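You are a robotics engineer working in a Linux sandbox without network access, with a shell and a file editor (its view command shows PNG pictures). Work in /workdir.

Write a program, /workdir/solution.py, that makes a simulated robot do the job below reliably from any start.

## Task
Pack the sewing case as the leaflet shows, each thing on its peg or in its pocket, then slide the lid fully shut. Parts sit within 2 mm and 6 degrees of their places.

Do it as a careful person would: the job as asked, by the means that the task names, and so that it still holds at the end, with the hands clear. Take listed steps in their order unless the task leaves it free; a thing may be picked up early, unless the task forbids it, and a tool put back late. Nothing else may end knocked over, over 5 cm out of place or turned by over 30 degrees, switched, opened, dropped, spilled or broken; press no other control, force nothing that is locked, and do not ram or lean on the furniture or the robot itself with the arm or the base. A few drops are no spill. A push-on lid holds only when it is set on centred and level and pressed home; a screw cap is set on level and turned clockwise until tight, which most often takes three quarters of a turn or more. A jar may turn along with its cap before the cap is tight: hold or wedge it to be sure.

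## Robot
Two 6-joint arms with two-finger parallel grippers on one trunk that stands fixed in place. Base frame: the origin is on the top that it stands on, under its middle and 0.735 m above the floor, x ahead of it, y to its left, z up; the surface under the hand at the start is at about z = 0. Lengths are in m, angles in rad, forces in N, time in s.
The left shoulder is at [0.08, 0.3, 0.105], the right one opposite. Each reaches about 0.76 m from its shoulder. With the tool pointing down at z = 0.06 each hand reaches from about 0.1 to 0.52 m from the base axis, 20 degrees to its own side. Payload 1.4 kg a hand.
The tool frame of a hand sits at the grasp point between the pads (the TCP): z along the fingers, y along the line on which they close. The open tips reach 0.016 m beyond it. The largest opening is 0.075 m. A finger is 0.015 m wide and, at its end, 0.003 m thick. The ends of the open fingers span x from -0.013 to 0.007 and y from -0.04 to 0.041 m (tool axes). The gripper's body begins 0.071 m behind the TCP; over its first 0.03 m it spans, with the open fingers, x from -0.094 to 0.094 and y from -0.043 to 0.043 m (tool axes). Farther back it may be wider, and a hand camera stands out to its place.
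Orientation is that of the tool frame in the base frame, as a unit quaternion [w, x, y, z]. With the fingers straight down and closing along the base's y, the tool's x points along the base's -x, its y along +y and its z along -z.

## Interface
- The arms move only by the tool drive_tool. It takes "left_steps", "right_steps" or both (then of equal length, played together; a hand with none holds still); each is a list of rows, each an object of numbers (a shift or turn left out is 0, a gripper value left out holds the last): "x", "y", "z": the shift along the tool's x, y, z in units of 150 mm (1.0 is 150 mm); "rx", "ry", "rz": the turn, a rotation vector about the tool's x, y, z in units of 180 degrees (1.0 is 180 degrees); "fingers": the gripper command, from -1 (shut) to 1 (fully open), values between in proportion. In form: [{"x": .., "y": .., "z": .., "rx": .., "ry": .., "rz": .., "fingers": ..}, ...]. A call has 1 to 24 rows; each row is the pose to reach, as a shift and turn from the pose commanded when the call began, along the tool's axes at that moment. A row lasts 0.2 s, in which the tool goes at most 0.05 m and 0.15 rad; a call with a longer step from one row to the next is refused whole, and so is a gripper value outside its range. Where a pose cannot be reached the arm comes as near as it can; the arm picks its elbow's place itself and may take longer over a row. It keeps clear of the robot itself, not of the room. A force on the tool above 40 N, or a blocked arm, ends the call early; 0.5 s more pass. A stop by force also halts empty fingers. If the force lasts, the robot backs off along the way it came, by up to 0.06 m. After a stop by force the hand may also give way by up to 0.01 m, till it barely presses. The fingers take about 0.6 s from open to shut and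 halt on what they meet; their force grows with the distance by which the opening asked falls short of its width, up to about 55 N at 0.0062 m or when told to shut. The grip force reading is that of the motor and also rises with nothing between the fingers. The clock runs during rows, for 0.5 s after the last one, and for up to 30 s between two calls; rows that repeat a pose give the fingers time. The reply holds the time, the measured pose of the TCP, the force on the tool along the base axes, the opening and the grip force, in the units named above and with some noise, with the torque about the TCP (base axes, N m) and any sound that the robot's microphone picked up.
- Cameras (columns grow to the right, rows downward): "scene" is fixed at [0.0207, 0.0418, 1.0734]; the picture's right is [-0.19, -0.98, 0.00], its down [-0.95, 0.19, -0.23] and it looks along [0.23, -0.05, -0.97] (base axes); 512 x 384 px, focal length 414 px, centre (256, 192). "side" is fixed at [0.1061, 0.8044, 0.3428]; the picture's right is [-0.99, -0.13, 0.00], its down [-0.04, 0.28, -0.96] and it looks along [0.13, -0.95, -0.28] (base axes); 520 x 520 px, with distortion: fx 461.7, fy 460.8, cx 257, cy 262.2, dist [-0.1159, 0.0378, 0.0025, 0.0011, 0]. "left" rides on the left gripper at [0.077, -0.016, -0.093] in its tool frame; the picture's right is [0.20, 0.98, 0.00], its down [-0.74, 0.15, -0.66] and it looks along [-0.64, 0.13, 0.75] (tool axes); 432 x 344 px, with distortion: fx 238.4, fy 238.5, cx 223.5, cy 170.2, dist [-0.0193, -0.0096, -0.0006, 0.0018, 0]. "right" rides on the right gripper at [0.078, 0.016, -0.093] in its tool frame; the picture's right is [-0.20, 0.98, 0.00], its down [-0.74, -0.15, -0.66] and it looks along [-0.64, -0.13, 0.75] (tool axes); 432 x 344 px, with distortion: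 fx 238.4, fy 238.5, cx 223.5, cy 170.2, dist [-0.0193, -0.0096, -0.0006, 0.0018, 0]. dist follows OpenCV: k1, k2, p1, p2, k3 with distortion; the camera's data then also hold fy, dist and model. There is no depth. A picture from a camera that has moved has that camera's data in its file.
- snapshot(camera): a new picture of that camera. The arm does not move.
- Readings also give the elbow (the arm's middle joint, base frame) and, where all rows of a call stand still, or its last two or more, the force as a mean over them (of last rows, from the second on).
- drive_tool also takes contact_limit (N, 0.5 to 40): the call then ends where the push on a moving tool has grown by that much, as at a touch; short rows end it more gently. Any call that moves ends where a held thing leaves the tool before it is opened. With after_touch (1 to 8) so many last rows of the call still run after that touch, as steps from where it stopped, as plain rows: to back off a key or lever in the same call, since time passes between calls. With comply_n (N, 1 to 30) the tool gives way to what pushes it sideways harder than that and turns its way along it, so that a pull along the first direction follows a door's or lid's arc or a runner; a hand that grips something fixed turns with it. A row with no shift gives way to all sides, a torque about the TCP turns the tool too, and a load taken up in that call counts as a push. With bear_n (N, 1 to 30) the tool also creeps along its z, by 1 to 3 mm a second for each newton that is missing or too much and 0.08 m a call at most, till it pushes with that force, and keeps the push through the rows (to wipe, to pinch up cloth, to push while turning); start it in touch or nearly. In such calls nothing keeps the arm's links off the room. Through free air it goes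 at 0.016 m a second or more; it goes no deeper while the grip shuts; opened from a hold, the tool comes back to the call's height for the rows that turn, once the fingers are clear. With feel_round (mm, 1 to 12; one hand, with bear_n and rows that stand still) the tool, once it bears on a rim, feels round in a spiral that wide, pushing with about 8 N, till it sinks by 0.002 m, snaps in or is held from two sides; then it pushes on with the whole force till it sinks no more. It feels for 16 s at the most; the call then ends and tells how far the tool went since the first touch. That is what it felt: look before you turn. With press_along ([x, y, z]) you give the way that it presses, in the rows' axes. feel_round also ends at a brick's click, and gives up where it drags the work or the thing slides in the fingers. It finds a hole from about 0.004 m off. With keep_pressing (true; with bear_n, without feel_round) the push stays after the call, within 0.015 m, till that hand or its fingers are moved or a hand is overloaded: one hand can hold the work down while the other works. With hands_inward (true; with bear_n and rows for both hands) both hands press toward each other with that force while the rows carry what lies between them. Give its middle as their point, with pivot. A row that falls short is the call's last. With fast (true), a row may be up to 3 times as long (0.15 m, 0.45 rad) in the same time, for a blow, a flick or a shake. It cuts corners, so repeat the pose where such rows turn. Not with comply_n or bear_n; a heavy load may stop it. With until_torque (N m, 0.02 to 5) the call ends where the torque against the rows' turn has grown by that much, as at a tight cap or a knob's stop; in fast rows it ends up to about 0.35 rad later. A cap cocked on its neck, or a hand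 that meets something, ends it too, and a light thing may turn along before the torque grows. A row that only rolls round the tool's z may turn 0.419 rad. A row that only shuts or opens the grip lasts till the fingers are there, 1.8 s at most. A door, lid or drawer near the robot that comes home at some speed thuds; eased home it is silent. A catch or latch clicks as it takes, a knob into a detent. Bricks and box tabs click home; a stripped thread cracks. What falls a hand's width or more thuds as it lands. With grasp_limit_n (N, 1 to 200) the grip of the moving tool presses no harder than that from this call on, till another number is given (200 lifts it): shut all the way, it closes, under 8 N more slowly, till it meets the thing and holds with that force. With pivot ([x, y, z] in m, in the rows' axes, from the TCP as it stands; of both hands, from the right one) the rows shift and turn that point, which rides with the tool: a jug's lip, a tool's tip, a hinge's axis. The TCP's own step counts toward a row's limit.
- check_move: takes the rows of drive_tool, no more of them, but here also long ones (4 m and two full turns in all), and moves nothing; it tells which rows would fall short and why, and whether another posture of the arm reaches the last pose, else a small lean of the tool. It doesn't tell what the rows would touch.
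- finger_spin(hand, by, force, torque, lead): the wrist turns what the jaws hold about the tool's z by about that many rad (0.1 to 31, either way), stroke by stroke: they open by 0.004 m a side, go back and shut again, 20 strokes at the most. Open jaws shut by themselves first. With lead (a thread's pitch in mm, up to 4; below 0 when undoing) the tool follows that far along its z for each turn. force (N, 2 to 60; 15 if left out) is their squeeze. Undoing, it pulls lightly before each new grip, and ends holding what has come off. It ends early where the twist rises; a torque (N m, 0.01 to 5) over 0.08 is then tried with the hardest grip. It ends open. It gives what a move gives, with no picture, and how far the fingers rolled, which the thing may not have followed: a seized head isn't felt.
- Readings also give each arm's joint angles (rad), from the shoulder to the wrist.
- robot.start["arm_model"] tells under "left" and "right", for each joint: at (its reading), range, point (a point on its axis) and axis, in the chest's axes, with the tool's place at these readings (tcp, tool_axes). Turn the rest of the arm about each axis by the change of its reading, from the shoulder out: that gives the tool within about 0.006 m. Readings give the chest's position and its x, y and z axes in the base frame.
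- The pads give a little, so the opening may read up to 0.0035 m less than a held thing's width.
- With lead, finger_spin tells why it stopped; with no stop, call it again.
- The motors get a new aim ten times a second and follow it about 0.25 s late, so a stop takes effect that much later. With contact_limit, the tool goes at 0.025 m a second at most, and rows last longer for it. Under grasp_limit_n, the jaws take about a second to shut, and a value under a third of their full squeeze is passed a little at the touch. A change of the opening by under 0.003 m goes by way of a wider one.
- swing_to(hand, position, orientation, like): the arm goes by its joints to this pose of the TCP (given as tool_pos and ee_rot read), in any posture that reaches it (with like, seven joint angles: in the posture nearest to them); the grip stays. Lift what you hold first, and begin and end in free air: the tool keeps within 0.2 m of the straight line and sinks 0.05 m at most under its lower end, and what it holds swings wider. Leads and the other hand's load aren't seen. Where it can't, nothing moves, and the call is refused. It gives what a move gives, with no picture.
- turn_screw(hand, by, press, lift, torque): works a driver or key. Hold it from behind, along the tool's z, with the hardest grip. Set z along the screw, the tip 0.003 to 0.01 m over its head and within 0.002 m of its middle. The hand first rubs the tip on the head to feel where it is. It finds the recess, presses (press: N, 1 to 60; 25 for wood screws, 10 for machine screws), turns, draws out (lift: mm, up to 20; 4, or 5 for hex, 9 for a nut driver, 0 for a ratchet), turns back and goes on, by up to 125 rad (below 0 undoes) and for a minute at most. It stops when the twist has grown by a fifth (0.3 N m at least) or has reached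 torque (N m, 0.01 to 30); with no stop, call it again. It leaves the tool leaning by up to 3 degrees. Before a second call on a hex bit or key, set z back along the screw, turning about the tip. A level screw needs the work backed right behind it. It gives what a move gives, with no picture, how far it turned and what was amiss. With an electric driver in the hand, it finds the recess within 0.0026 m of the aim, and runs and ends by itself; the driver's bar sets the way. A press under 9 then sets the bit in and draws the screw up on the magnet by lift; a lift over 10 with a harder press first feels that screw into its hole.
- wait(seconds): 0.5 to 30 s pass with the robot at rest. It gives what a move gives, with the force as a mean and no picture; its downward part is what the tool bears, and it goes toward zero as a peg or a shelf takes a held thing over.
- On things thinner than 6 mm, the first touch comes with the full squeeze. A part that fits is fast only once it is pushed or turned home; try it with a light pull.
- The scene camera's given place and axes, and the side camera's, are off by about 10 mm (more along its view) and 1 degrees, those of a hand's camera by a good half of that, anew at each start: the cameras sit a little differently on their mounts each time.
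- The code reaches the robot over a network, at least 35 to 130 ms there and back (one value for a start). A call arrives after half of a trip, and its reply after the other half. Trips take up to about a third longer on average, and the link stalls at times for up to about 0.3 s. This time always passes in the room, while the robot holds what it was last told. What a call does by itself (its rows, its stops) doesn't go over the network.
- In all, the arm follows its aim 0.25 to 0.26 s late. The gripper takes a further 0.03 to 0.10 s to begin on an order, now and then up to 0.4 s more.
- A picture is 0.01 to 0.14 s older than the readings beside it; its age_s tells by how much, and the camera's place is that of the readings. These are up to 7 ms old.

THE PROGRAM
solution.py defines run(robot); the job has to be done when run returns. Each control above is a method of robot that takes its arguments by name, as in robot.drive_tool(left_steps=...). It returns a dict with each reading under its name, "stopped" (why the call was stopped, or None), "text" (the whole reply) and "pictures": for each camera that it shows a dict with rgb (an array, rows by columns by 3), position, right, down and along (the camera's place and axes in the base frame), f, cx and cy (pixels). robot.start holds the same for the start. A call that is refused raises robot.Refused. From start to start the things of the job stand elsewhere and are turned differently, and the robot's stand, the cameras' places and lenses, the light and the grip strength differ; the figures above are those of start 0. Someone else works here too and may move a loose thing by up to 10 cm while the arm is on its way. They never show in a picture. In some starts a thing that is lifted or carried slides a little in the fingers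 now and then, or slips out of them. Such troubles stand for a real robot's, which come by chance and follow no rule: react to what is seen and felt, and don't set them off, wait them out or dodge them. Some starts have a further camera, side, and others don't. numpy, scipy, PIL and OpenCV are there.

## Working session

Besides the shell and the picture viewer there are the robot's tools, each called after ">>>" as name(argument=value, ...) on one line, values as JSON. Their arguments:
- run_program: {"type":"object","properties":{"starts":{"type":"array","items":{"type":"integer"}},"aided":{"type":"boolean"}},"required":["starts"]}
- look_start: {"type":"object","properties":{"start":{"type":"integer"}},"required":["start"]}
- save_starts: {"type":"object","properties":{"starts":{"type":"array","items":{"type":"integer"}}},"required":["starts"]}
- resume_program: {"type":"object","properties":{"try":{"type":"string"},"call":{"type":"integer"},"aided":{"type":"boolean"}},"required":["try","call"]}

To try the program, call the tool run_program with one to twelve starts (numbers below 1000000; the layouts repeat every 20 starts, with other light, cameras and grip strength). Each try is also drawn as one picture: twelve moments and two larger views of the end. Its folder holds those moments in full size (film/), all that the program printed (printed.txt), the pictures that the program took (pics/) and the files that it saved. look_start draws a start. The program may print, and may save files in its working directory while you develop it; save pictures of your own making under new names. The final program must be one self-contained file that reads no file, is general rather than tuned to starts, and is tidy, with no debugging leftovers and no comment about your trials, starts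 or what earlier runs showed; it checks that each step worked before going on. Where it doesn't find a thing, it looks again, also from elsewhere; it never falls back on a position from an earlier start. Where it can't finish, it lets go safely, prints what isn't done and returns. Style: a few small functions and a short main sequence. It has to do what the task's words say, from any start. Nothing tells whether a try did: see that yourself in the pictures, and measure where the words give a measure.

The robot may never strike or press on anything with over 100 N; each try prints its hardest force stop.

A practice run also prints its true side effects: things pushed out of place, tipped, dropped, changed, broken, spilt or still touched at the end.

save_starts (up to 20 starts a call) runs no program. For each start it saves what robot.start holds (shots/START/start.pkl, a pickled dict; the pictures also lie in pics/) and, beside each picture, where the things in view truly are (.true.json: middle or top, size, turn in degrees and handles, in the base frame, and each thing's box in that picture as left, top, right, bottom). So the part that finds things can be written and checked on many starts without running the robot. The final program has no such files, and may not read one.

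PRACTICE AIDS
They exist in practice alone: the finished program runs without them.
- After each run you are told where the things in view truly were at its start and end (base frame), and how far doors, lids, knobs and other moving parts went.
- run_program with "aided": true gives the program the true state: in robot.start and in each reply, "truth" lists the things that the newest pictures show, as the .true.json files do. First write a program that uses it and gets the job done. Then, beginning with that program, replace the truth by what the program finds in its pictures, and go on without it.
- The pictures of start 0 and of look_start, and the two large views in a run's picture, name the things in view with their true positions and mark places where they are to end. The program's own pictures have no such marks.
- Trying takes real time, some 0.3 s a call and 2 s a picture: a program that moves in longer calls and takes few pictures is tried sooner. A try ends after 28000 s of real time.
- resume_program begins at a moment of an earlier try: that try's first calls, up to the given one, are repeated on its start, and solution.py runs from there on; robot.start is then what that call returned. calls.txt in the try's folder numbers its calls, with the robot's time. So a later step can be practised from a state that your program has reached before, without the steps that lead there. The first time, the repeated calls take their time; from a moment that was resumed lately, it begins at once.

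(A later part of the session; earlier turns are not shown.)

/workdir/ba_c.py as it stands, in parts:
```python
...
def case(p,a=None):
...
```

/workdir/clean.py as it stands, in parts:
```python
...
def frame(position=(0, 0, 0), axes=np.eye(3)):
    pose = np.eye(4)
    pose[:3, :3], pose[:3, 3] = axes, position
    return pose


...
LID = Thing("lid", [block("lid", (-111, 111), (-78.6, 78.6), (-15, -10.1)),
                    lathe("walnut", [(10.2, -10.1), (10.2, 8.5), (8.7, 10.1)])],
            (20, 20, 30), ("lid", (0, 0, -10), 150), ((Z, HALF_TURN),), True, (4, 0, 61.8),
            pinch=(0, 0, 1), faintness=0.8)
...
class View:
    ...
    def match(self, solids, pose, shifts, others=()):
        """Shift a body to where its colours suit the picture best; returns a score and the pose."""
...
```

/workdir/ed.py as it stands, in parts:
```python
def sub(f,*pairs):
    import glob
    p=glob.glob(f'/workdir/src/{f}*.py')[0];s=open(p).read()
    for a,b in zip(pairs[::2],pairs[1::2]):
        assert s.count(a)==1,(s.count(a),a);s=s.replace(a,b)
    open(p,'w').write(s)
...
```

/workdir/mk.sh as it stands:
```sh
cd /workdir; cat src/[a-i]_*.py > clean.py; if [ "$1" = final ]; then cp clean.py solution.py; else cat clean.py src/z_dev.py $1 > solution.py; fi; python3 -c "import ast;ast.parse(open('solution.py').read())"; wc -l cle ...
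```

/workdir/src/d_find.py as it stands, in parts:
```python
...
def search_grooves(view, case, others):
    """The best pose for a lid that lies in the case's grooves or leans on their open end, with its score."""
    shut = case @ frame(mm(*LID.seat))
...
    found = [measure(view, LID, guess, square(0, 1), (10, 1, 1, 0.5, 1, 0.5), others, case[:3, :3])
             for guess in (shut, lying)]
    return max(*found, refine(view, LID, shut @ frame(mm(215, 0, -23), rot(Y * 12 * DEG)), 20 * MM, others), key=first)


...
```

```bash
cd /workdir && cat src/h_job.py src/i_lid.py src/z_dev.py
```

```text
# ---------------------------------------------------------------- taking and putting down

DETOUR = 5.0    # the cost of setting a part down to take it anew


def placing_costs(bench, arm, part, hold):
    poses = placings(part, bench.poses[CASE], hold)
    cost = awkwardness(arm, poses, width_between_pads(part, hold) + NARROW, bench.obstacles(part), 35 * MM)
    aiming = (part.stroke + 5) * MM
    return cost + 8 * is_hidden(arm, raised(poses, aiming), raised(bench.seat(part), aiming)[:3, 3], bench.poses[CASE])


def lean_costs(bench, part):
    """What it costs each arm to put a part into the case, for each lean of the grip."""
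    holds = inv(grips(part, np.eye(4))[:, 0])
    return {arm: np.array([placing_costs(bench, arm, part, hold).min() for hold in holds]) + 3 * (LEANS - 0.1) ** 2
            for arm in bench.arms}


def part_prospects(bench, part, ways):
    """The cost of what follows each way of taking a part, for each arm."""
    if is_toppled(part, bench.poses[part]):
        slant = np.arccos(-ways[..., 2, 2]) / DEG
        return {arm: np.where(slant < 62, (slant - 50) / 3, 15 + abs(slant - 90) / 10) for arm in bench.arms}
    direct = lean_costs(bench, part)
    detour = np.min(list(direct.values())) + DETOUR + 3 * LEANS ** 2
    return {arm: np.minimum(direct[arm], detour)[:, None] for arm in bench.arms}


def levelled(pose):
    """The pose without a tilt that is too small to be believed."""
    axis = pose[:3, np.abs(pose[2, :3]).argmax()]
    error = between(axis * np.sign(axis[2]), Z)
    return frame(pose[:3, 3], rot(error * (norm(error) < 6 * DEG)) @ pose[:3, :3])


def grip_options(bench, thing, prospects):
    """All ways in which either arm could take a thing; those used before cost more."""
    pose = levelled(bench.poses[thing])
    if thing.is_round and thing is not LID and not is_toppled(thing, pose):
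        pose = frame(pose[:3, 3], rot(between(Z, pose[:3, 2])))
    later, options = prospects(bench, thing, grips(thing, pose)), []
    for (extra, spare, cant, twist), arm in product(STYLES if thing in PARTS else STYLES[:1], bench.arms):
        poses = pose @ grips(thing, pose, cant, twist)
        opening = width_between_pads(thing, inv(poses[0, 0]) @ pose) + spare * MM
        if opening < FULL_OPENING:
            cost = extra + later[arm] + awkwardness(arm, poses, opening, bench.obstacles(thing), 25 * MM)
            cost += sum(1.5 * alike(poses, used) for used in bench.used_grips)
            options += [Option(cost[index], arm, poses[index], opening) for index in zip(*np.nonzero(cost < np.inf))]
    return options


def inspect(bench, arm, thing):
    """Measure a thing, its neighbours and the case in the hand's picture; returns whether the thing is there."""
    view = arm.look()
    for other, pose in bench.poses.items():
        if other is not thing and (other is CASE or distance(bench.poses[thing][:3, 3], boxes(other, pose)) < 0.07):
            bench.recognise(view, other)
    return bench.recognise(view, thing)


def reach_for(bench, thing, prospects):
    """Look at a thing from just above it and bring the open fingers close; returns the arm and its goal."""
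    bench.calibrate()
    for attempt in range(6):
        plan = bench.cheapest(grip_options(bench, thing, prospects))
        if not plan:
            raise Trouble(f"no hand can take the {thing.name}")
        arm = plan.arm
        arm.travel(raised(plan.tool, HOVER), FULL_OPENING)
        if not inspect(bench, arm, thing):
            bench.locate(thing)
            continue
        grip = bench.cheapest([way for way in grip_options(bench, thing, prospects)
                               if way.arm is arm and way.cost < plan.cost + 2 + attempt and alike(way.tool, plan.tool)])
        if grip:
            bench.used_grips.append(grip.tool)
            arm.follow([arm.chain.eased(raised(grip.tool, HOVER))], grip.opening)
            arm.glide(raised(grip.tool, 20 * MM), 0.1)
            arm.settle(raised(grip.tool, 18 * MM), 2 * MM)
            return arm, grip.tool
    raise Trouble(f"the {thing.name} does not stay where it was seen")


def take(bench, thing, prospects):
    """Grip a thing; returns the arm."""
    arm, tool = reach_for(bench, thing, prospects)
    arm.settle(tool, MM)
    opening, hold = arm.opening, inv(arm.pose) @ levelled(bench.poses[thing])
    arm.grip(0, 20 if thing in PARTS else 45)
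    if abs(arm.opening + MM - width_between_pads(thing, hold)) > 4.5 * MM:
        arm.grip(opening)
        arm.travel(raised(tool, HOVER))
        raise Trouble(f"the fingers missed the {thing.name}")
    arm.load, arm.hold, arm.source = thing, squared(thing, hold) if thing in PARTS else hold, bench.poses[thing]
    return arm


def watch_load(bench, arm):
    """Take a picture and measure the held thing in it."""
    view = arm.look()
    score, hold = refine_held(view, arm.load, arm.pose, arm.hold, bench.others(arm.load))
    if score < (GLIMPSED if arm.load is LID else TRACKED) or arm.opening < width_between_pads(arm.load, hold) - 6 * MM:
        raise Trouble(f"the {arm.load.name} is not properly in the fingers")
    arm.hold, bench.poses[arm.load] = hold, arm.pose @ hold
    return view


def watch_load_and_case(bench, arm):
    if not bench.recognise(watch_load(bench, arm), CASE):
        raise Trouble("the case is not where it was")


def let_go(bench, arm):
    """Ease off, open a little and draw the fingers up."""
    bench.poses[arm.load], arm.load = arm.pose @ arm.hold, None
    arm.follow([arm.pose])
    arm.grip(arm.opening + NARROW + MM)
    arm.glide(arm.chain.eased(raised(arm.pose, 25 * MM)))


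def resting_places(bench, part):
    """Free, even places on the table, and for each heading the cost of packing the part from there."""
    spots, radius = TABLE[25:220:12, 60:-60:12].reshape(-1, 3), norm(part.corners[:, :2], axis=1).max()
    inside = np.minimum(spots[:, :2] - bench.mat[0], bench.mat[1] - spots[:, :2]).min(1)
    spots = spots + np.outer(inside > 0, Z * MAT_TOP)
    room = distance(spots + Z * 8 * MM, bench.obstacles(part)) - radius
    keep = (room > 12 * MM) & (np.abs(inside) > radius + 8 * MM)
    extra = 8 * np.exp(-room / 0.02) + 4 * np.exp((radius - np.abs(inside)) / 0.01) + 3 * (inside < 0)
    spots, extra = spots[keep], extra[keep]
    poses = np.array([[frame(Z * 0.06, pointing(yaw, lean)) for yaw in ALL_ROUND] for lean in LEANS])
    poses = np.array([frame(spot) @ poses for spot in spots])
    costs = []
    for arm, later in lean_costs(bench, part).items():
        cramped = 20 * np.exp((0.15 - norm(spots - arm.chain.base, axis=1)) / 0.03)
        strain = 10 * np.exp(-arm.chain.margin(poses).clip(-0.2) / 0.04)
        costs.append((later[:, None] + strain).min(1) + cramped[:, None])
    costs = np.min(costs, axis=0)
    for shift in range(len(ALL_ROUND)) if part.is_round else [len(ALL_ROUND) // 2]:
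        costs = np.minimum(costs, np.roll(costs, shift, axis=1))
    return spots, costs + extra[:, None]


def choose_rest(bench, arm):
    """The tool pose that stands the held part where it can be taken well."""
    part = arm.load
    spots, later = resting_places(bench, part)
    corners, poses, costs = part.corners, [], []
    for lean, yaw in product(np.arange(-44, 45, 2) * DEG, ALL_ROUND):
        pose = frame(axes=pointing(yaw, lean)) @ arm.hold
        slant = tilt(pose) / DEG
        if slant < 3 + 20 * (abs(lean) > 30 * DEG) or abs(slant - 90) < 1.5:
            poses.append([frame(spot - [*pose[:2, 3], apply(pose, corners)[:, 2].min()], pointing(yaw, lean))
                          for spot in spots])
            costs.append(later[:, round(heading(pose[:3, 0]) / ALL_ROUND[1])] + slant / 4)
    poses, costs = np.reshape(poses, (-1, 4, 4)), np.ravel(costs)
    costs += 100 * (arm.chain.margin(raised(poses, 25 * MM)) < 0.03) + 3 * apart(poses, arm.pose)
    costs += 20 * part.corners.max() * norm(poses - arm.pose, axis=(1, 2))
    best = np.argsort(costs)[:3000]
    costs = costs[best] + awkwardness(arm, poses[best], arm.opening + NARROW, bench.obstacles(part), 25 * MM)
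    if not np.isfinite(costs).any():
        raise Trouble(f"there is no room to set the {part.name} down")
    return poses[best[costs.argmin()]]


def set_aside(bench, arm):
    tool = arm.source @ inv(arm.hold) if arm.load is LID else choose_rest(bench, arm)
    arm.travel(raised(tool, 20 * MM))
    arm.settle(raised(tool, 8 * MM), 3 * MM)
    arm.glide(raised(tool, -4 * MM), 0.02)
    let_go(bench, arm)


# ---------------------------------------------------------------- packing

def looks_seated(bench, view, part):
    """Whether a picture shows the part in its place, leaving aside errors along the line of sight."""
    if not bench.recognise(view, CASE):
        return False
    seat = bench.seat(part)
    sight = rot(between(Z, unit((seat - view.pose)[:3, 3])))
    score, pose = measure(view, part, seat, square(0, 1), (1.5, 1.5, 0.1, 2, 2, 1), bench.others(part), sight)
    return score > TRACKED and norm((pose - seat)[:3, 3]) < 1.5 * MM


def is_seated(bench, view, part):
    """Check a packed part in this picture, and in a second one from the side."""
    place = bench.seat(part)[:3, 3]
    across = unit((view.pose[:3, 3] - place) * [1, 1, 0])
    return looks_seated(bench, view, part) and looks_seated(bench, bench.look_at(place, across=across), part)


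def lower_in(arm, goal, stroke):
    """Lower the held part into its place, unless it catches on the way; returns whether it went home."""
    arm.settle(raised(goal, stroke + 2 * MM), 0.6 * MM)
    arm.glide(raised(goal, stroke - 8 * MM), 0.02)
    if arm.pose[2, 3] - goal[2, 3] > stroke - 2.5 * MM:
        return False
    below = raised(arm.pose, goal[2, 3] - arm.pose[2, 3])
    arm.glide(raised(below, -7 * MM), 0.02)
    return arm.pose[2, 3] - goal[2, 3] < 1.8 * MM


def bring_over(bench, arm):
    """Carry the held part over its place; returns which of its seats to use, or None if the grip suits none."""
    part, choice = arm.load, None
    for _ in range(5):
        costs = placing_costs(bench, arm, part, arm.hold)
        if not costs.min() < np.min(list(lean_costs(bench, part).values())) + DETOUR + 2:
            return None
        goals = placings(part, bench.poses[CASE], arm.hold)
        if choice is not None and costs[choice] < costs.min() + 1 and apart(goals[choice], arm.pose) < 25 * MM:
            return choice
        choice = costs.argmin()
        arm.travel(raised(goals[choice], TRAVEL_HEIGHT - goals[choice][2, 3]))
        watch_load_and_case(bench, arm)
    raise Trouble("the case does not stay where it was seen")


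def insert(bench, arm, choice):
    """Aim the held part by eye and lower it; where it catches, aim a little to one side."""
    part = arm.load
    goal = placings(part, bench.poses[CASE], arm.hold)[choice]
    arm.follow([arm.chain.eased(raised(goal, arm.aim[2, 3] - goal[2, 3]))])
    arm.glide(arm.chain.eased(raised(goal, 35 * MM)), 0.1)
    for attempt in range(14):
        arm.settle(raised(goal, (part.stroke + 5) * MM), 2 * MM)
        watch_load_and_case(bench, arm)
        goal = placings(part, bench.poses[CASE], arm.hold)[choice]
        if apart(goal, arm.pose) > 15 * MM or arm.chain.margin(goal) < 0.01:
            raise Trouble(f"the {part.name} is not over its place")
        aside = frame(rot(Z * 2.4 * attempt) @ X * 0.55 * MM * attempt ** 0.5)
        if apart(goal, arm.pose) < 4 * MM and lower_in(arm, aside @ goal, part.stroke * MM):
            return let_go(bench, arm)
    raise Trouble(f"the {part.name} does not go in")


def pack(bench, part):
    """One go at packing a part; returns whether it is then seen in its place.

    A part that lay on its side, or could only be taken awkwardly, is merely stood somewhere better."""
    if apart(bench.poses[part], bench.seat(part)) < 4 * MM:
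        if is_seated(bench, bench.look_at(bench.seat(part)[:3, 3]), part):
            return True
    arm = take(bench, part, part_prospects)
    askew = tilt(inv(arm.pose @ arm.hold) @ levelled(arm.source)) > 8 * DEG
    choice = None if askew or is_toppled(part, arm.source) else bring_over(bench, arm)
    if choice is None:
        arm.travel(raised(arm.pose, max(0, 0.07 - arm.pose[2, 3])))
        watch_load(bench, arm)
        set_aside(bench, arm)
        return False
    insert(bench, arm, choice)
    arm.travel(raised(arm.pose, TRAVEL_HEIGHT - arm.pose[2, 3]))
    return is_seated(bench, arm.look(), part)


# ---------------------------------------------------------------- the lid

ENTRY = 211 * MM    # this far out, the lid's front edge lies on the open end of the grooves
GUIDED = 184 * MM   # from here on, the grooves hold the lid
OVERRUN = 24 * MM   # takes up the play between the open fingers and the give of the arm
LIFT = 25 * MM
# The lid hovers, dips its near edge between the grooves, bears against that side and is pressed flat:
# its shift sideways and upward in mm, and its roll and pitch in degrees.
LAYING = [(14, 19, 4, 1.5), (-2, 2.5, 4, 1.5), (-11, 2, 4, 1.5), (-8, -1, -0.8, -1.3)]


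def lid_pose(case, lid, shift=(0, 0, 0), spin=(0, 0, 0)):
    """The lid's pose shifted and turned from shut, along the case's axes, whichever way round is nearer."""
    return case @ frame(mm(*LID.seat) + shift, rot(spin)) @ turn(Z * np.pi * (case[:3, 0] @ lid[:3, 0] < 0))


def lid_gap(bench):
    """How far the lid stands open in its grooves; infinite if it is not in them."""
    lid = inv(bench.poses[CASE]) @ bench.poses[LID]
    out, aside, above = lid[:3, 3] - mm(*LID.seat)
    flat = abs(lid[0, 0]) > np.cos(5 * DEG) and abs(lid[2, 1]) < 2.5 * DEG
    return out if flat and -8 * MM < out < GUIDED and abs(aside) < 15 * MM and abs(above) < 8 * MM else np.inf


def roomy_pose(bench):
    """The case as it stands if the lid has room to enter, else turned and drawn in until it has."""
    case = levelled(bench.poses[CASE])
    rim = lattice(np.linspace(-0.111, 0.111, 7), np.linspace(-0.079, 0.079, 5), [-0.015])
    inward = X * (np.mean(bench.mat, axis=0)[0] + 0.01 - case[0, 3])
    for share in (0, 0.5, 0.8, 1):
        swivel = share * wrap(heading(-Y) - heading(case[:3, 0]))
        pose = frame(case[:3, 3] + inward * (share > 0), rot(Z * swivel) @ case[:3, :3])
        if distance(apply(lid_pose(pose, pose, X * ENTRY), rim), bench.fixtures()).min() > (15 + 60 * share) * MM:
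            break
    return pose


def path_costs(bench, poses, ways, style):
    """For each arm and each way of holding a thing, the cost of taking it through these poses."""
    return {arm: style + sum(awkwardness(arm, pose @ ways, 25 * MM, bench.fixtures(), LIFT) for pose in poses)
            for arm in bench.arms}


def case_path(bench):
    begin, end = levelled(bench.poses[CASE]), roomy_pose(bench)
    return [blend(frame(end[:3, 3], begin[:3, :3]), end, share) for share in (0, 0.5, 1)]


def case_prospects(bench, _, ways):
    return path_costs(bench, case_path(bench), ways, 5 * LEANS[:, None] ** 2)


def entry_prospects(bench, _, ways):
    """Prefer grips in which the camera sees the case past the fingers."""
    case, lid = levelled(bench.poses[CASE]), levelled(bench.poses[LID])
    path = [lid_pose(case, lid, X * out) for out in (ENTRY, GUIDED - 30 * MM)]
    facing = np.abs(heading(-(inv(case) @ path[0] @ ways)[..., :3, 0]))
    style = 10 * (facing - 130 * DEG) ** 2 + 6 * (facing < 118 * DEG) + 12 * (LEANS[:, None] - 20 * DEG) ** 2
    return path_costs(bench, path + [raised(lid, path[0][2, 3] - lid[2, 3])], ways, style)


def push_prospects(bench, _, ways):
    """A pad must face the way that the lid slides."""
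    style = 200 * ways[..., 1, 1] ** 2 + 8 * LEANS[:, None] ** 2
    return path_costs(bench, [lid_pose(levelled(bench.poses[CASE]), bench.poses[LID], -X * OVERRUN)], ways, style)


def turn_case(bench):
    """Slide the case round by its wall."""
    arm = take(bench, CASE, case_prospects)
    for pose in case_path(bench):
        arm.glide(pose @ inv(arm.hold), 0.04)
    let_go(bench, arm)
    bench.locate(CASE)


def holding_lid(bench, arm, out, aside, up, roll=0, pitch=0):
    """The tool pose that holds the lid so; sideways and roll count toward the side away from the camera."""
    case, lid = bench.poses[CASE], bench.poses[LID]
    far = -np.sign((inv(case) @ lid_pose(case, lid) @ inv(arm.hold))[1, 0])
    return lid_pose(case, lid, [out, *mm(far * aside, up)], (X * far * roll + Y * pitch) * DEG) @ inv(arm.hold)


def carry_lid(bench, arm):
    """Lift the lid level, turn it where it has room, and hold it over the open end of the grooves."""
    goal = holding_lid(bench, arm, ENTRY, 0, LIFT / MM)
    begin = raised(arm.pose, goal[2, 3] - arm.pose[2, 3])
    middle = np.r_[np.mean(bench.mat, axis=0)[0], (begin + goal)[1:3, 3] / 2]
    arm.glide(begin, 0.1)
    arm.follow([arm.chain.eased(frame(middle, pose[:3, :3])) for pose in (begin, goal)] + [goal])
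    watch_load_and_case(bench, arm)


def feed_lid(bench, arm):
    """Move the lid in by steps, set straight at each; returns whether the grooves then hold it."""
    last = np.inf
    while True:
        watch_load_and_case(bench, arm)
        lid = inv(bench.poses[CASE]) @ bench.poses[LID]
        out = lid[0, 3] - LID.seat[0] * MM
        if out < GUIDED - 12 * MM or out > last - 3 * MM or abs(lid[2, 1]) > 2.5 * DEG:
            return lid_gap(bench) < GUIDED
        arm.glide(holding_lid(bench, arm, out - 20 * MM, 0, -2, -0.3, 0), 0.02)
        last = out


def lay_lid(bench, arm):
    """Lay the held lid between the grooves and feed it in; where it catches, try a little higher or lower."""
    for higher in (0, 0, 2, -2, 3.5, 0):
        arm.settle(holding_lid(bench, arm, ENTRY, *LAYING[0]), 3 * MM)
        watch_load_and_case(bench, arm)
        if apart(arm.pose, holding_lid(bench, arm, ENTRY, *LAYING[0])) < 8 * MM:
            for aside, up, roll, pitch in LAYING[1:]:
                arm.glide(holding_lid(bench, arm, ENTRY, aside, up + higher, roll, pitch), 0.012)
            if feed_lid(bench, arm):
                return
            arm.glide(holding_lid(bench, arm, ENTRY, 0, 3))
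    raise Trouble("the lid does not enter its grooves")


def start_lid(bench):
    """Take the lid by its knob and lead it in until the grooves hold it."""
    arm = take(bench, LID, entry_prospects)
    if np.isinf(lid_gap(bench)):
        carry_lid(bench, arm)
        lay_lid(bench, arm)
    let_go(bench, arm)


def push_lid(bench):
    """Push the knob along with one finger, since a gripped lid would wedge, and ease it home."""
    arm, tool = reach_for(bench, LID, push_prospects)
    gap, along = lid_gap(bench), -levelled(bench.poses[CASE])[:3, 0]
    if np.isinf(gap):
        raise Trouble("the lid is not in its grooves")
    tool = raised(tool, 4 * MM) @ frame(mm(4, 0, 0))
    arm.settle(tool, 2 * MM)
    arm.glide(frame(along * gap) @ tool)
    arm.glide(frame(along * (gap + OVERRUN)) @ tool, 0.015)
    play = arm.opening / 2 - LID.half[0]
    bench.poses[LID] = frame(along * min(gap, along @ (arm.pose - tool)[:3, 3] - play)) @ bench.poses[LID]
    arm.glide(frame(-along * play) @ arm.pose)


def is_shut(bench):
    """Fit the case and the shut lid as one, then let each find its own place along the grooves."""
    view = bench.look_at(apply(bench.poses[CASE], mm(30, 0, 40)), 0.07)
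    case = refine(view, bench.case_with(LID), bench.poses[CASE], 20 * MM)[1]
    bodies = {CASE: case, LID: lid_pose(case, case)}
    scores, poses = zip(*[measure(view, thing, bodies[thing], square(0, 1), (4, 0.3, 0.3, 0.2, 0.2, 0.2),
                                  [(other.solids, bodies[other])], case[:3, :3])
                          for thing, other in ((CASE, LID), (LID, CASE))])
    return min(scores) > GLIMPSED and apart(lid_pose(*poses), poses[1]) < 1.5 * MM


def shut(bench, _):
    """One go at shutting the lid; returns whether it is then seen shut."""
    if np.isinf(lid_gap(bench)):
        if not np.allclose(roomy_pose(bench), levelled(bench.poses[CASE])):
            turn_case(bench)
            return False
        start_lid(bench)
    push_lid(bench)
    if not is_shut(bench):
        raise Trouble("the lid is not seen shut")
    return True


# ---------------------------------------------------------------- the job

def empty_hands(bench):
    """Put down whatever is still held."""
    for arm in bench.arms:
        if arm.load is CASE or arm.load is LID and lid_gap(bench) < GUIDED:
            let_go(bench, arm)
        elif arm.load and arm.opening > 8 * MM:
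            set_aside(bench, arm)
        elif arm.load:
            bench.poses[arm.load], arm.load = arm.pose @ arm.hold, None


def persist(bench, step, thing):
    """Repeat a step until it has worked; after a mishap, put things down and look again first."""
    mishap = False
    for _ in range(10):
        try:
            if mishap:
                empty_hands(bench)
                bench.locate(CASE)
                bench.locate(thing)
            mishap = False
            if step(bench, thing):
                return
        except (Trouble, bench.robot.Refused) as trouble:
            print("Trying again:", trouble)
            mishap = True
    raise Lost(f"the {thing.name} would not go into its place")


def run(robot):
    bench = Bench(robot)
    try:
        bench.survey()
        for part in PARTS:
            persist(bench, pack, part)
            bench.note_packed(part)
        persist(bench, shut, LID)
    except (Trouble, Lost, robot.Refused) as trouble:
        missing = [thing.name for thing in (*PARTS, LID) if thing not in bench.packed]
        print(f"Stopped because {trouble}. Not in place: {', '.join(missing)}.")
    try:
        empty_hands(bench)
        bench.clear_for(None)
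    except (Trouble, robot.Refused) as trouble:
        print("The hands could not be cleared:", trouble)


# ================================================================ DEV OVERLAY
import pickle,time,traceback,sys
np.set_printoptions(precision=1,suppress=True,linewidth=200)
LOG=[];ST={'n':0,'bench':None,'truth':{},'moves':[]}
def _p(T):return '-' if T is None else '%s h%.0f t%.1f'%(T[:3,3]*1000,heading(T[:3,0])/DEG,min(tilt(T),np.pi-tilt(T))/DEG)
OUT=open('trace.txt','w');_print=print
def _say(*a):_print('%3d'%ST['n'],*a,file=OUT,flush=True)
def print(*a):_say('!!!',*a);_print(ST['n'],*a)
def _state():
    b=ST['bench']
    return b and dict(poses={t.name:p.copy() for t,p in b.poses.items()},mat=b.mat,err=b.scene_error,gains=b.gains,busy=[a.name for a in b.busy],packed=[t.name for t in b.packed],sightings=[(int(c is b.arms[1].chain),r,s) for c,r,s in b.sightings],arms={a.name:dict(load=a.load and a.load.name,hold=a.hold,source=a.source,error=a.chain.error.copy(),mount=(0,a.mount),gains=a.gains,pose=a.pose,opening=a.opening) for a in b.arms})
class _Robot:
    def __init__(s,r):s.r=r;s.start=r.start;s.Refused=r.Refused
    def __getattr__(s,n):
        def f(**k):
            if LOG and 'after' not in LOG[-1]:LOG[-1]['after']=_state()
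            if ST['bench'] and n!='check_move':ST.setdefault('states',{})[ST['n']]=_state()
            if len(LOG)>MAXPICS:raise SystemError('too many pictures')
            ST['n']+=1;x=getattr(s.r,n)(**k)
            if n=='snapshot':
                ST['truth'].update({t['name']:t for t in x.get('truth',[])})
                LOG.append(dict(n=ST['n'],cam=k['camera'],pic=x['pictures'][k['camera']],before=_state(),truth=dict(ST['truth']),why=[f.name for f in traceback.extract_stack()[:-1] if f.name not in('g','run','look')][-3:]))
                _say('pic',len(LOG)-1,k['camera'])
            elif n!='check_move':
                ST['moves'].append((ST['n'],n,k,{a:b for a,b in x.items() if a not in('pictures','truth')}))
                if x['stopped']:_say('STOPPED',x['stopped'])
                for a in x:
                    if 'sound' in a or 'heard' in a or 'micro' in a:_say('SOUND',x[a])
            return x
        return f
def _wrap(o,n,post=None,pre=None):
    f=o[n] if isinstance(o,dict) else getattr(o,n)
    def g(*a,**k):
        if pre:pre(*a,**k)
        r=f(*a,**k)
        if post:post(r,*a,**k)
        return r
    o.__setitem__(n,g) if isinstance(o,dict) else setattr(o,n,g)
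G=globals();MAXPICS=130
def _m(r,v,t,*a,**k):ST['m0']=ST.get('m');ST['m']=r;ST['best']=max(ST.get('best',0),r[0])
_wrap(G,'measure',_m)
def _z(*a,**k):ST['best']=0
_wrap(Bench,'spot',lambda r,b,v,t:(r or ST['best']>.3) and _say('  spot',t.name,r,'%.2f'%ST['best'],_p(b.poses.get(t))),_z)
_wrap(Bench,'track',lambda r,b,v,t,*a:ST['best'] and _say('  track',t.name,r,'%.2f'%ST['best'],_p(b.poses.get(t))),_z)
_wrap(Bench,'locate',None,lambda b,t,*a:_say('locate',t.name))
_wrap(Bench,'calibrate',lambda r,b:_say('cal',*[a.chain.error/DEG for a in b.arms],_p(b.poses[CASE])))
_wrap(Bench,'survey',lambda r,b:_say('scene error',b.scene_error*1000,'mat',np.array(b.mat).ravel()*1000))
_wrap(Bench,'__init__',lambda r,b,x:ST.update(bench=b))
_wrap(G,'refine_held',lambda r,v,t,*a:_say('  held %.2f'%r[0],r[1][:3,3]*1000,'axis',np.arcsin(r[1][:2,2])/DEG))
_wrap(Bench,'cheapest',lambda r,b,o:_say(' no option of',len(o)) if not r else r.opening<.075 and _say(' grip',r.arm.name,_p(r.tool),'open %.0f cost %.1f'%(r.opening*1000,r.cost)))
_wrap(G,'take',lambda r,b,t,*a:_say(' took',t.name,'w %.1f'%(r.opening*1000),r.hold[:3,3]*1000,'axis',np.arcsin(r.hold[:2,2])/DEG))
_wrap(G,'choose_rest',lambda r,*a:_say(' rest',_p(r)))
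_wrap(G,'looks_seated',lambda r,b,v,t:_say('  seated',t.name,r,'%.2f'%ST['m'][0],_p(inv(seats(t,b.poses[CASE])[0])@ST['m'][1])))
def _s0(*a):ST['s']=ST['n']
_wrap(Arm,'settle',lambda r,a,g,t:t<.0015 and _say('   settle',ST['n']-ST['s'],(a.pose-g)[:3,3]*1000),_s0)
def _w0(a,g,*x):ST['w']=g
_wrap(G,'lower_in',lambda r,*a:(_say(' lower_in',r),ST.pop('w')),_w0)
_wrap(Arm,'follow',lambda r,a,*x,**k:'w' in ST and _say('    at',(a.pose-ST['w'])[:3,3]*1000,'F',a.reply[a.name+'_ft_force']))
MARKS={}
def _mark(b,t=LID):MARKS[t.name]=(ST['n'],_state());_say('=====',t.name,'cpu %.0f'%time.process_time())
_wrap(G,'persist',None,lambda b,s,t:_mark(b,t))
def _lid(r,b,a):
    if a.load is LID:
        E=inv(b.poses[CASE])@b.poses[LID];E=E@turn(Z*np.pi*(E[0,0]<0));_say('   LID',E[:3,3]*1000-LID.seat,rotvec(E)/DEG,'gap %.1f'%(lid_gap(b)*1000))
_wrap(G,'watch_load_and_case',_lid)
_wrap(Arm,'follow',lambda r,a,g,*x:'lid' in MARKS and len(g)>4 and _say('    miss',ST['bench'].poses[CASE][:3,:3].T@(a.pose-g[-1])[:3,3]*1000,ST['bench'].poses[CASE][:3,:3].T@rotvec(a.pose@inv(g[-1]))/DEG,'F',a.reply[a.name+'_ft_force']))
_wrap(G,'is_shut',lambda r,b:_say(' is_shut',r,'%.2f %.2f'%(ST['m0'][0],ST['m'][0]),(inv(ST['m0'][1])@ST['m'][1])[:3,3]*1000-LID.seat,'felt gap %.1f'%(lid_gap(b)*1000)))
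_run=run
def run(robot):
    try:_run(_Robot(robot))
    except Exception:print(traceback.format_exc()[-700:])
    if LOG and 'after' not in LOG[-1]:LOG[-1]['after']=_state()
    _say('END pics',len(LOG),'cpu %.0f'%time.process_time())
    pickle.dump(dict(log=LOG,moves=ST['moves'],marks=MARKS,states=ST.get('states'),model={k:robot.start.get(k) for k in('arm_model','chest position')}),open('log.pkl','wb'))
```

```bash
cd /workdir && cat ed.py lint.py && python3 - <<'E'
from ed import *
sub('d_','''    lying = view.match(LID.solids, shut @ frame(X * 0.09), np.outer(np.linspace(-0.09, 0.1, 39), case[:3, 0]), others)[1]
''','''    shifts = np.outer(np.linspace(-0.09, 0.1, 39), case[:3, 0])
    lying = view.match(LID.solids, shut @ frame(X * 0.09), shifts, others)[1]
''')
E
sh mk.sh final; ls; ls tries runs 2>/dev/null | tail -20
```

```text
def sub(f,*pairs):
    import glob
    p=glob.glob(f'/workdir/src/{f}*.py')[0];s=open(p).read()
    for a,b in zip(pairs[::2],pairs[1::2]):
        assert s.count(a)==1,(s.count(a),a);s=s.replace(a,b)
    open(p,'w').write(s)
def redef(f,name,text):
    "replace a def (top level or method) by text"
    import glob,ast
    p=glob.glob(f'/workdir/src/{f}*.py')[0];s=open(p).read();L=s.split('\n')
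    n=[x for x in ast.walk(ast.parse(s)) if isinstance(x,ast.FunctionDef) and x.name==name];assert len(n)==1,name
    L[n[0].lineno-1:n[0].end_lineno]=text.strip('\n').split('\n');open(p,'w').write('\n'.join(L))
import ast,builtins,sys,re
s=open('clean.py').read();t=ast.parse(s);D=set(dir(builtins));U=set()
for n in ast.walk(t):
    if isinstance(n,(ast.FunctionDef,ast.ClassDef)):D.add(n.name)
    elif isinstance(n,ast.arg):D.add(n.arg)
    elif isinstance(n,ast.alias):D.add(n.asname or n.name)
    elif isinstance(n,ast.ExceptHandler):D.add(n.name)
    elif isinstance(n,ast.Name):(U if isinstance(n.ctx,ast.Load) else D).add(n.id)
import symtable
top=symtable.symtable(s,'c','exec');G={x.get_name() for x in top.get_symbols() if x.is_assigned() or x.is_imported()}|set(dir(builtins))
def walk(tb):
    for x in tb.get_symbols():
        if x.is_global() and x.get_name() not in G:print('UNDEFINED',x.get_name(),'in',tb.get_name())
    for c in tb.get_children():walk(c)
walk(top)
once=[d for d in D-set(dir(builtins)) if d and len(re.findall(r'\b%s\b'%d,s))==1 and d!='run']
if once:print('unused',once)
for i,l in enumerate(s.split('\n')):
    if len(l)>120:print('long',i+1,l[:50].strip())
1635 clean.py
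R1
R2
ba.py
ba_c.py
ba_f.py
ba_i.py
bm.pkl
bm.py
case.pkl
cb.py
clean.py
cv_.py
dev.py
ed.py
fing.pkl
hb.py
hv.py
items.pkl
lb.py
lidlog.sh
lint.py
mk.sh
o1
o2
old
pb.py
pics
plan_test.py
prof
res.py
resume_part.py
runs
sb.py
seatb.py
shots
show.py
solution.py
sp.py
src
start0
t.py
t2.py
util.py
v
x1.py
022_start39
022_start5
022_start7
023_start41
023_start42
023_start43
023_start44
023_start46
023_start50
024_start45
024_start47
024_start48
024_start51
024_start52
024_start53
024_start55
024_start56
024_start58
024_start59
024_start70
```

>>> run_program(starts=[75,79,73])

```text
start 75: the program ran to its end; ended at 481 s after 310 calls; force stops 0; side effects: none; picture: runs/025_start75/film.png
truly, at the start (base frame, m): wooden sewing case middle [0.384, 0.106, 0.035], turned -90.0 degrees; red cotton reel middle [0.518, 0.457, 0.015], turned 99.0 degrees; blue cotton reel middle [0.188, 0.031, 0.02], turned 1.0 degrees; china thimble middle [0.283, 0.347, 0.018], turned 28.0 degrees; tomato pincushion middle [0.401, 0.335, 0.023], turned -24.0 degrees; round pocket tape middle [0.199, -0.133, 0.017], turned -75.0 degrees; beeswax block middle [0.195, 0.087, 0.02], turned 52.0 degrees; green needle case middle [0.249, 0.116, 0.014], turned -177.0 degrees; sliding lid middle [0.369, -0.155, 0.019], turned -79.0 degrees; sewing case project board middle [0.354, 0.076, 0.003], turned -90.0 degrees; sewing case leaflet middle [0.638, 0.09, 0.133], turned -90.0 degrees
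truly, at the end (base frame, m): wooden sewing case middle [0.384, 0.106, 0.035], turned -90.0 degrees; red cotton reel middle [0.421, 0.177, 0.035], turned -16.0 degrees; blue cotton reel middle [0.421, 0.128, 0.035], turned 65.0 degrees; china thimble middle [0.425, 0.085, 0.032], turned 15.0 degrees; tomato pincushion middle [0.406, 0.044, 0.029], turned -132.0 degrees; round pocket tape middle [0.357, 0.17, 0.023], turned -161.0 degrees; beeswax block middle [0.379, 0.105, 0.026], turned 90.0 degrees; green needle case middle [0.339, 0.07, 0.022], turned -163.0 degrees; sliding lid middle [0.385, 0.102, 0.066], turned -90.0 degrees; sewing case project board middle [0.354, 0.076, 0.003], turned -90.0 degrees

start 79: the program ran to its end; ended at 558 s after 348 calls; force stops 0; side effects: none; picture: runs/025_start79/film.png
truly, at the start (base frame, m): wooden sewing case middle [0.355, -0.032, 0.035], turned -89.0 degrees; red cotton reel middle [0.18, 0.125, 0.021], turned -121.0 degrees; blue cotton reel middle [0.239, -0.115, 0.021], turned 16.0 degrees; china thimble middle [0.212, 0.174, 0.018], turned -177.0 degrees; tomato pincushion middle [0.486, 0.202, 0.022], turned -34.0 degrees; round pocket tape middle [0.197, -0.262, 0.017], turned 114.0 degrees; beeswax block middle [0.399, 0.312, 0.008], turned 20.0 degrees; green needle case middle [0.22, -0.025, 0.014], turned -179.0 degrees; sliding lid middle [0.379, -0.327, 0.019], turned 89.0 degrees; sewing case leaflet middle [0.625, -0.146, 0.133], turned -90.0 degrees; sewing case project board middle [0.326, -0.063, 0.003], turned -89.0 degrees
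truly, at the end (base frame, m): wooden sewing case middle [0.355, -0.032, 0.035], turned -89.0 degrees; red cotton reel middle [0.39, 0.041, 0.035], turned -151.0 degrees; blue cotton reel middle [0.391, -0.009, 0.035], turned 17.0 degrees; china thimble middle [0.397, -0.051, 0.032], turned 109.0 degrees; tomato pincushion middle [0.379, -0.093, 0.029], turned -90.0 degrees; round pocket tape middle [0.327, 0.031, 0.023], turned 82.0 degrees; beeswax block middle [0.35, -0.032, 0.026], turned -88.0 degrees; green needle case middle [0.311, -0.069, 0.022], turned -161.0 degrees; sliding lid middle [0.356, -0.036, 0.066], turned 91.0 degrees; folded pink t-shirt middle [0.247, 0.745, 0.031], turned -89.0 degrees; folded pink t-shirt middle [0.25, 0.749, 0.01], turned -91.0 degrees; sewing case project board middle [0.326, -0.063, 0.003], turned -89.0 degrees

start 73: the program ran to its end; ended at 521 s after 317 calls; force stops 0; side effects: none; picture: runs/025_start73/film.png
truly, at the start (base frame, m): wooden sewing case middle [0.372, 0.11, 0.035], turned -87.0 degrees; red cotton reel middle [0.454, 0.406, 0.021], turned -88.0 degrees; blue cotton reel middle [0.185, 0.083, 0.021], turned -103.0 degrees; china thimble middle [0.447, 0.294, 0.018], turned -64.0 degrees; tomato pincushion middle [0.197, 0.352, 0.023], turned 140.0 degrees; round pocket tape middle [0.195, -0.014, 0.017], turned -27.0 degrees; beeswax block middle [0.377, 0.329, 0.02], turned 59.0 degrees; green needle case middle [0.237, 0.113, 0.014], turned -172.0 degrees; sliding lid middle [0.38, -0.244, 0.019], turned -101.0 degrees; sewing case project board middle [0.344, 0.079, 0.003], turned -87.0 degrees; sewing case leaflet middle [0.635, 0.09, 0.133], turned -90.0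 degrees
truly, at the end (base frame, m): wooden sewing case middle [0.372, 0.11, 0.035], turned -87.0 degrees; red cotton reel middle [0.405, 0.184, 0.035], turned 168.0 degrees; china thimble middle [0.413, 0.093, 0.032], turned -66.0 degrees; tomato pincushion middle [0.397, 0.049, 0.029], turned -24.0 degrees; round pocket tape middle [0.341, 0.172, 0.023], turned -25.0 degrees; beeswax block middle [0.366, 0.11, 0.026], turned -88.0 degrees; green needle case middle [0.328, 0.071, 0.022], turned -160.0 degrees; sliding lid middle [0.373, 0.106, 0.066], turned -87.0 degrees; sewing case project board middle [0.344, 0.079, 0.003], turned -87.0 degrees
```

```bash
cd /workdir && ls runs/025_start73 runs/025_start73/film; ls runs/025_start73/pics | tail -8; cat runs/025_start7*/printed.txt
```

```text
runs/025_start73:
calls.txt
film
film.png
pics
printed.txt
solution.py

runs/025_start73/film:
00_0s.png
01_25s.png
02_51s.png
03_81s.png
04_106s.png
05_144s.png
06_179s.png
07_222s.png
08_274s.png
09_339s.png
10_422s.png
11_521s.png
330_right.json
330_right.png
332_right.json
332_right.png
339_left.json
339_left.png
358_left.json
358_left.png
```

View /workdir/runs/025_start73/film.png

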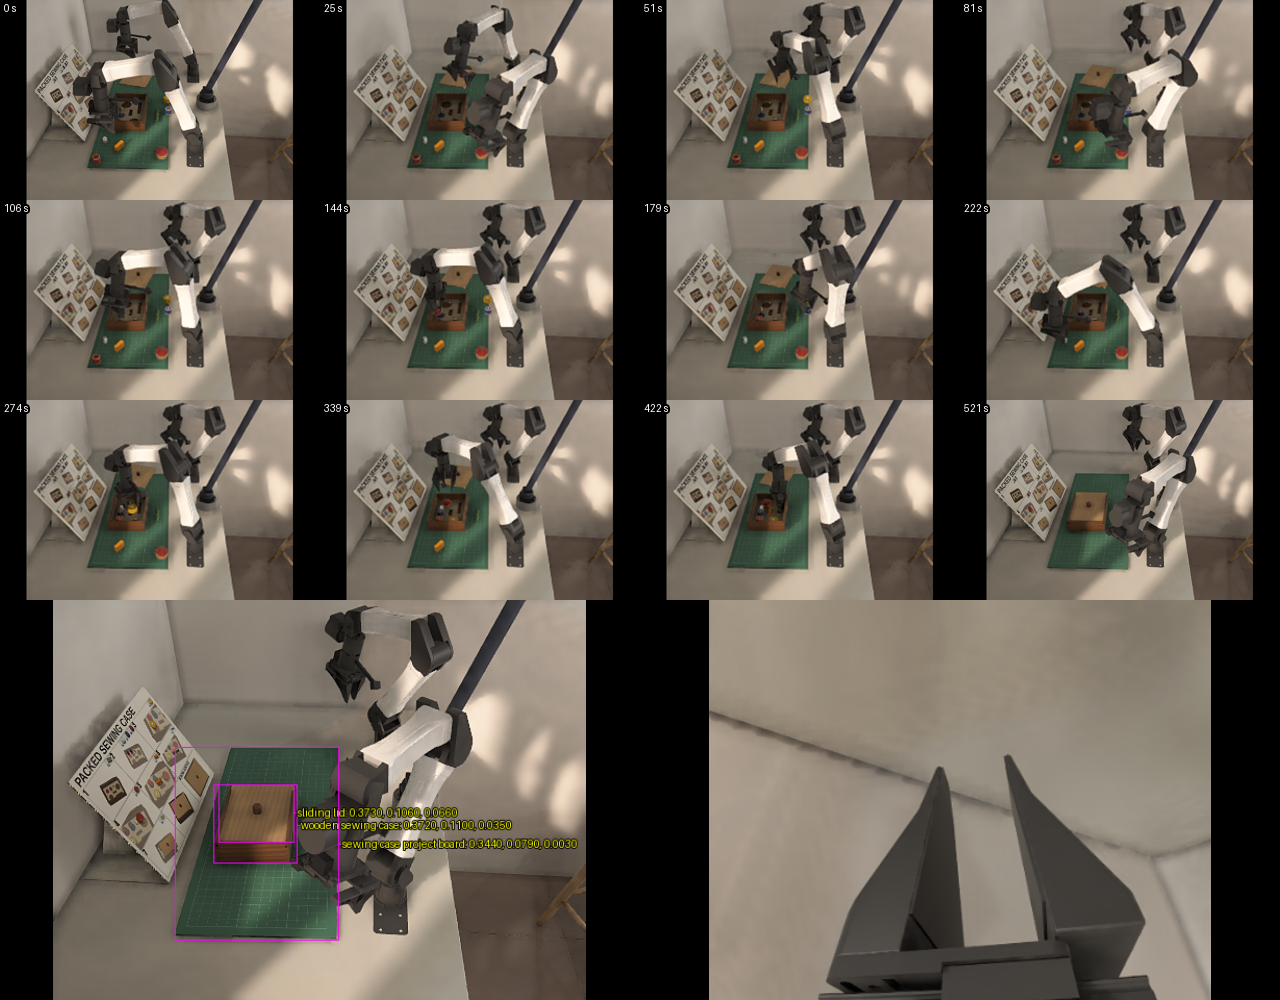

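```bash
cd /workdir && ls runs/025_start73/pics/*.png | tail -16 | xargs -n1 basename | tr '\n' ' '; cat > mont.py <<'E'
import sys,glob,cv2,numpy as np
# mont.py RUN SCALE COLS idx... (indices into sorted pics, negative ok, a:b ranges)
run,sc,cols=sys.argv[1],float(sys.argv[2]),int(sys.argv[3])
F=sorted(glob.glob(glob.glob(f'runs/{run}*')[0]+'/pics/*.png'))
S=[]
for a in sys.argv[4:]:
    if ':' in a:
        x,y=a.split(':');S+=F[int(x) if x else None:int(y) if y else None]
    else:S.append(F[int(a)])
I=[]
for f in S:
    im=cv2.resize(cv2.imread(f),(int(432*sc),int(344*sc)),interpolation=cv2.INTER_CUBIC)
    cv2.putText(im,'%d %s'%(F.index(f),f.split('/')[-1][:-4]),(4,14),0,.5,(0,255,255),1);I.append(im)
while len(I)%cols:I.append(0*I[0])
cv2.imwrite('v/a.png',np.vstack([np.hstack(I[i:i+cols]) for i in range(0,len(I),cols)]))
E
python3 mont.py 025_start73 1 3 -12:-6
```

```text
274_left.png 278_left.png 281_left.png 288_left.png 293_left.png 302_left.png 305_left.png 310_right.png 318_right.png 321_right.png 325_right.png 328_right.png 330_right.png 332_right.png 339_left.png 358_left.png 
```

View /workdir/v/a.png

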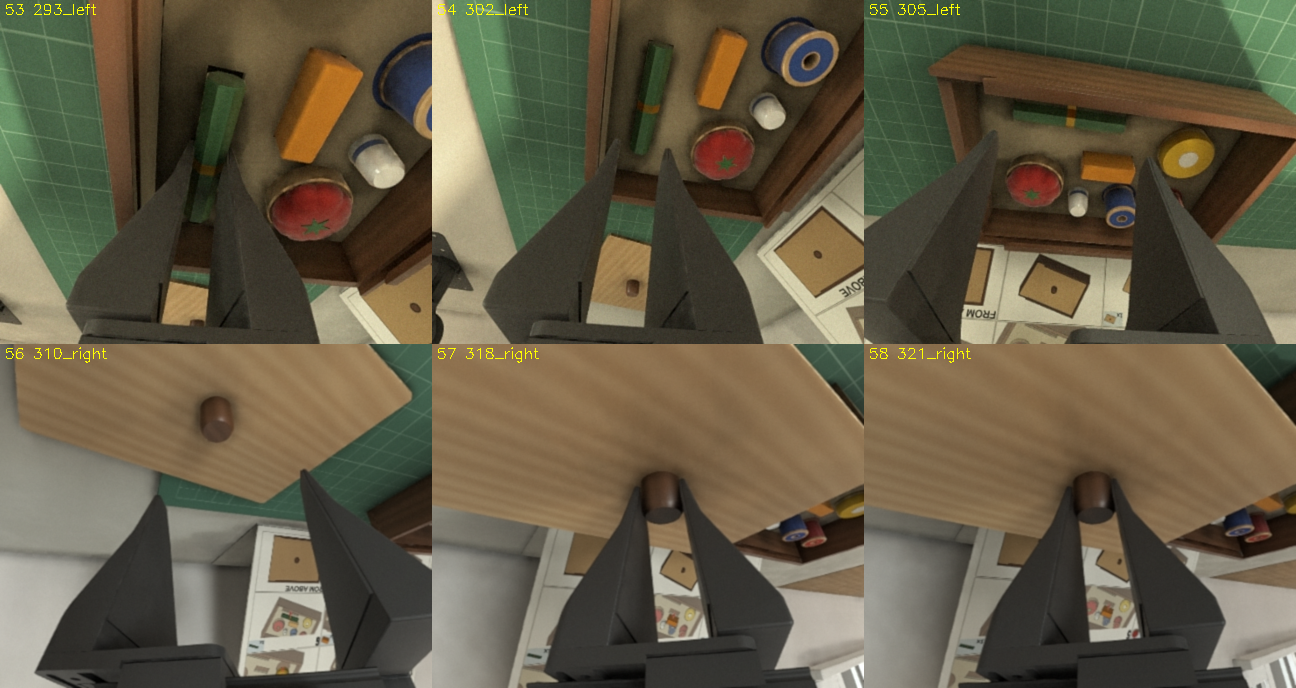

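```bash
cd /workdir && cp clean.py old/final_v1.py && sh mk.sh
```

```text
1635 clean.py
```

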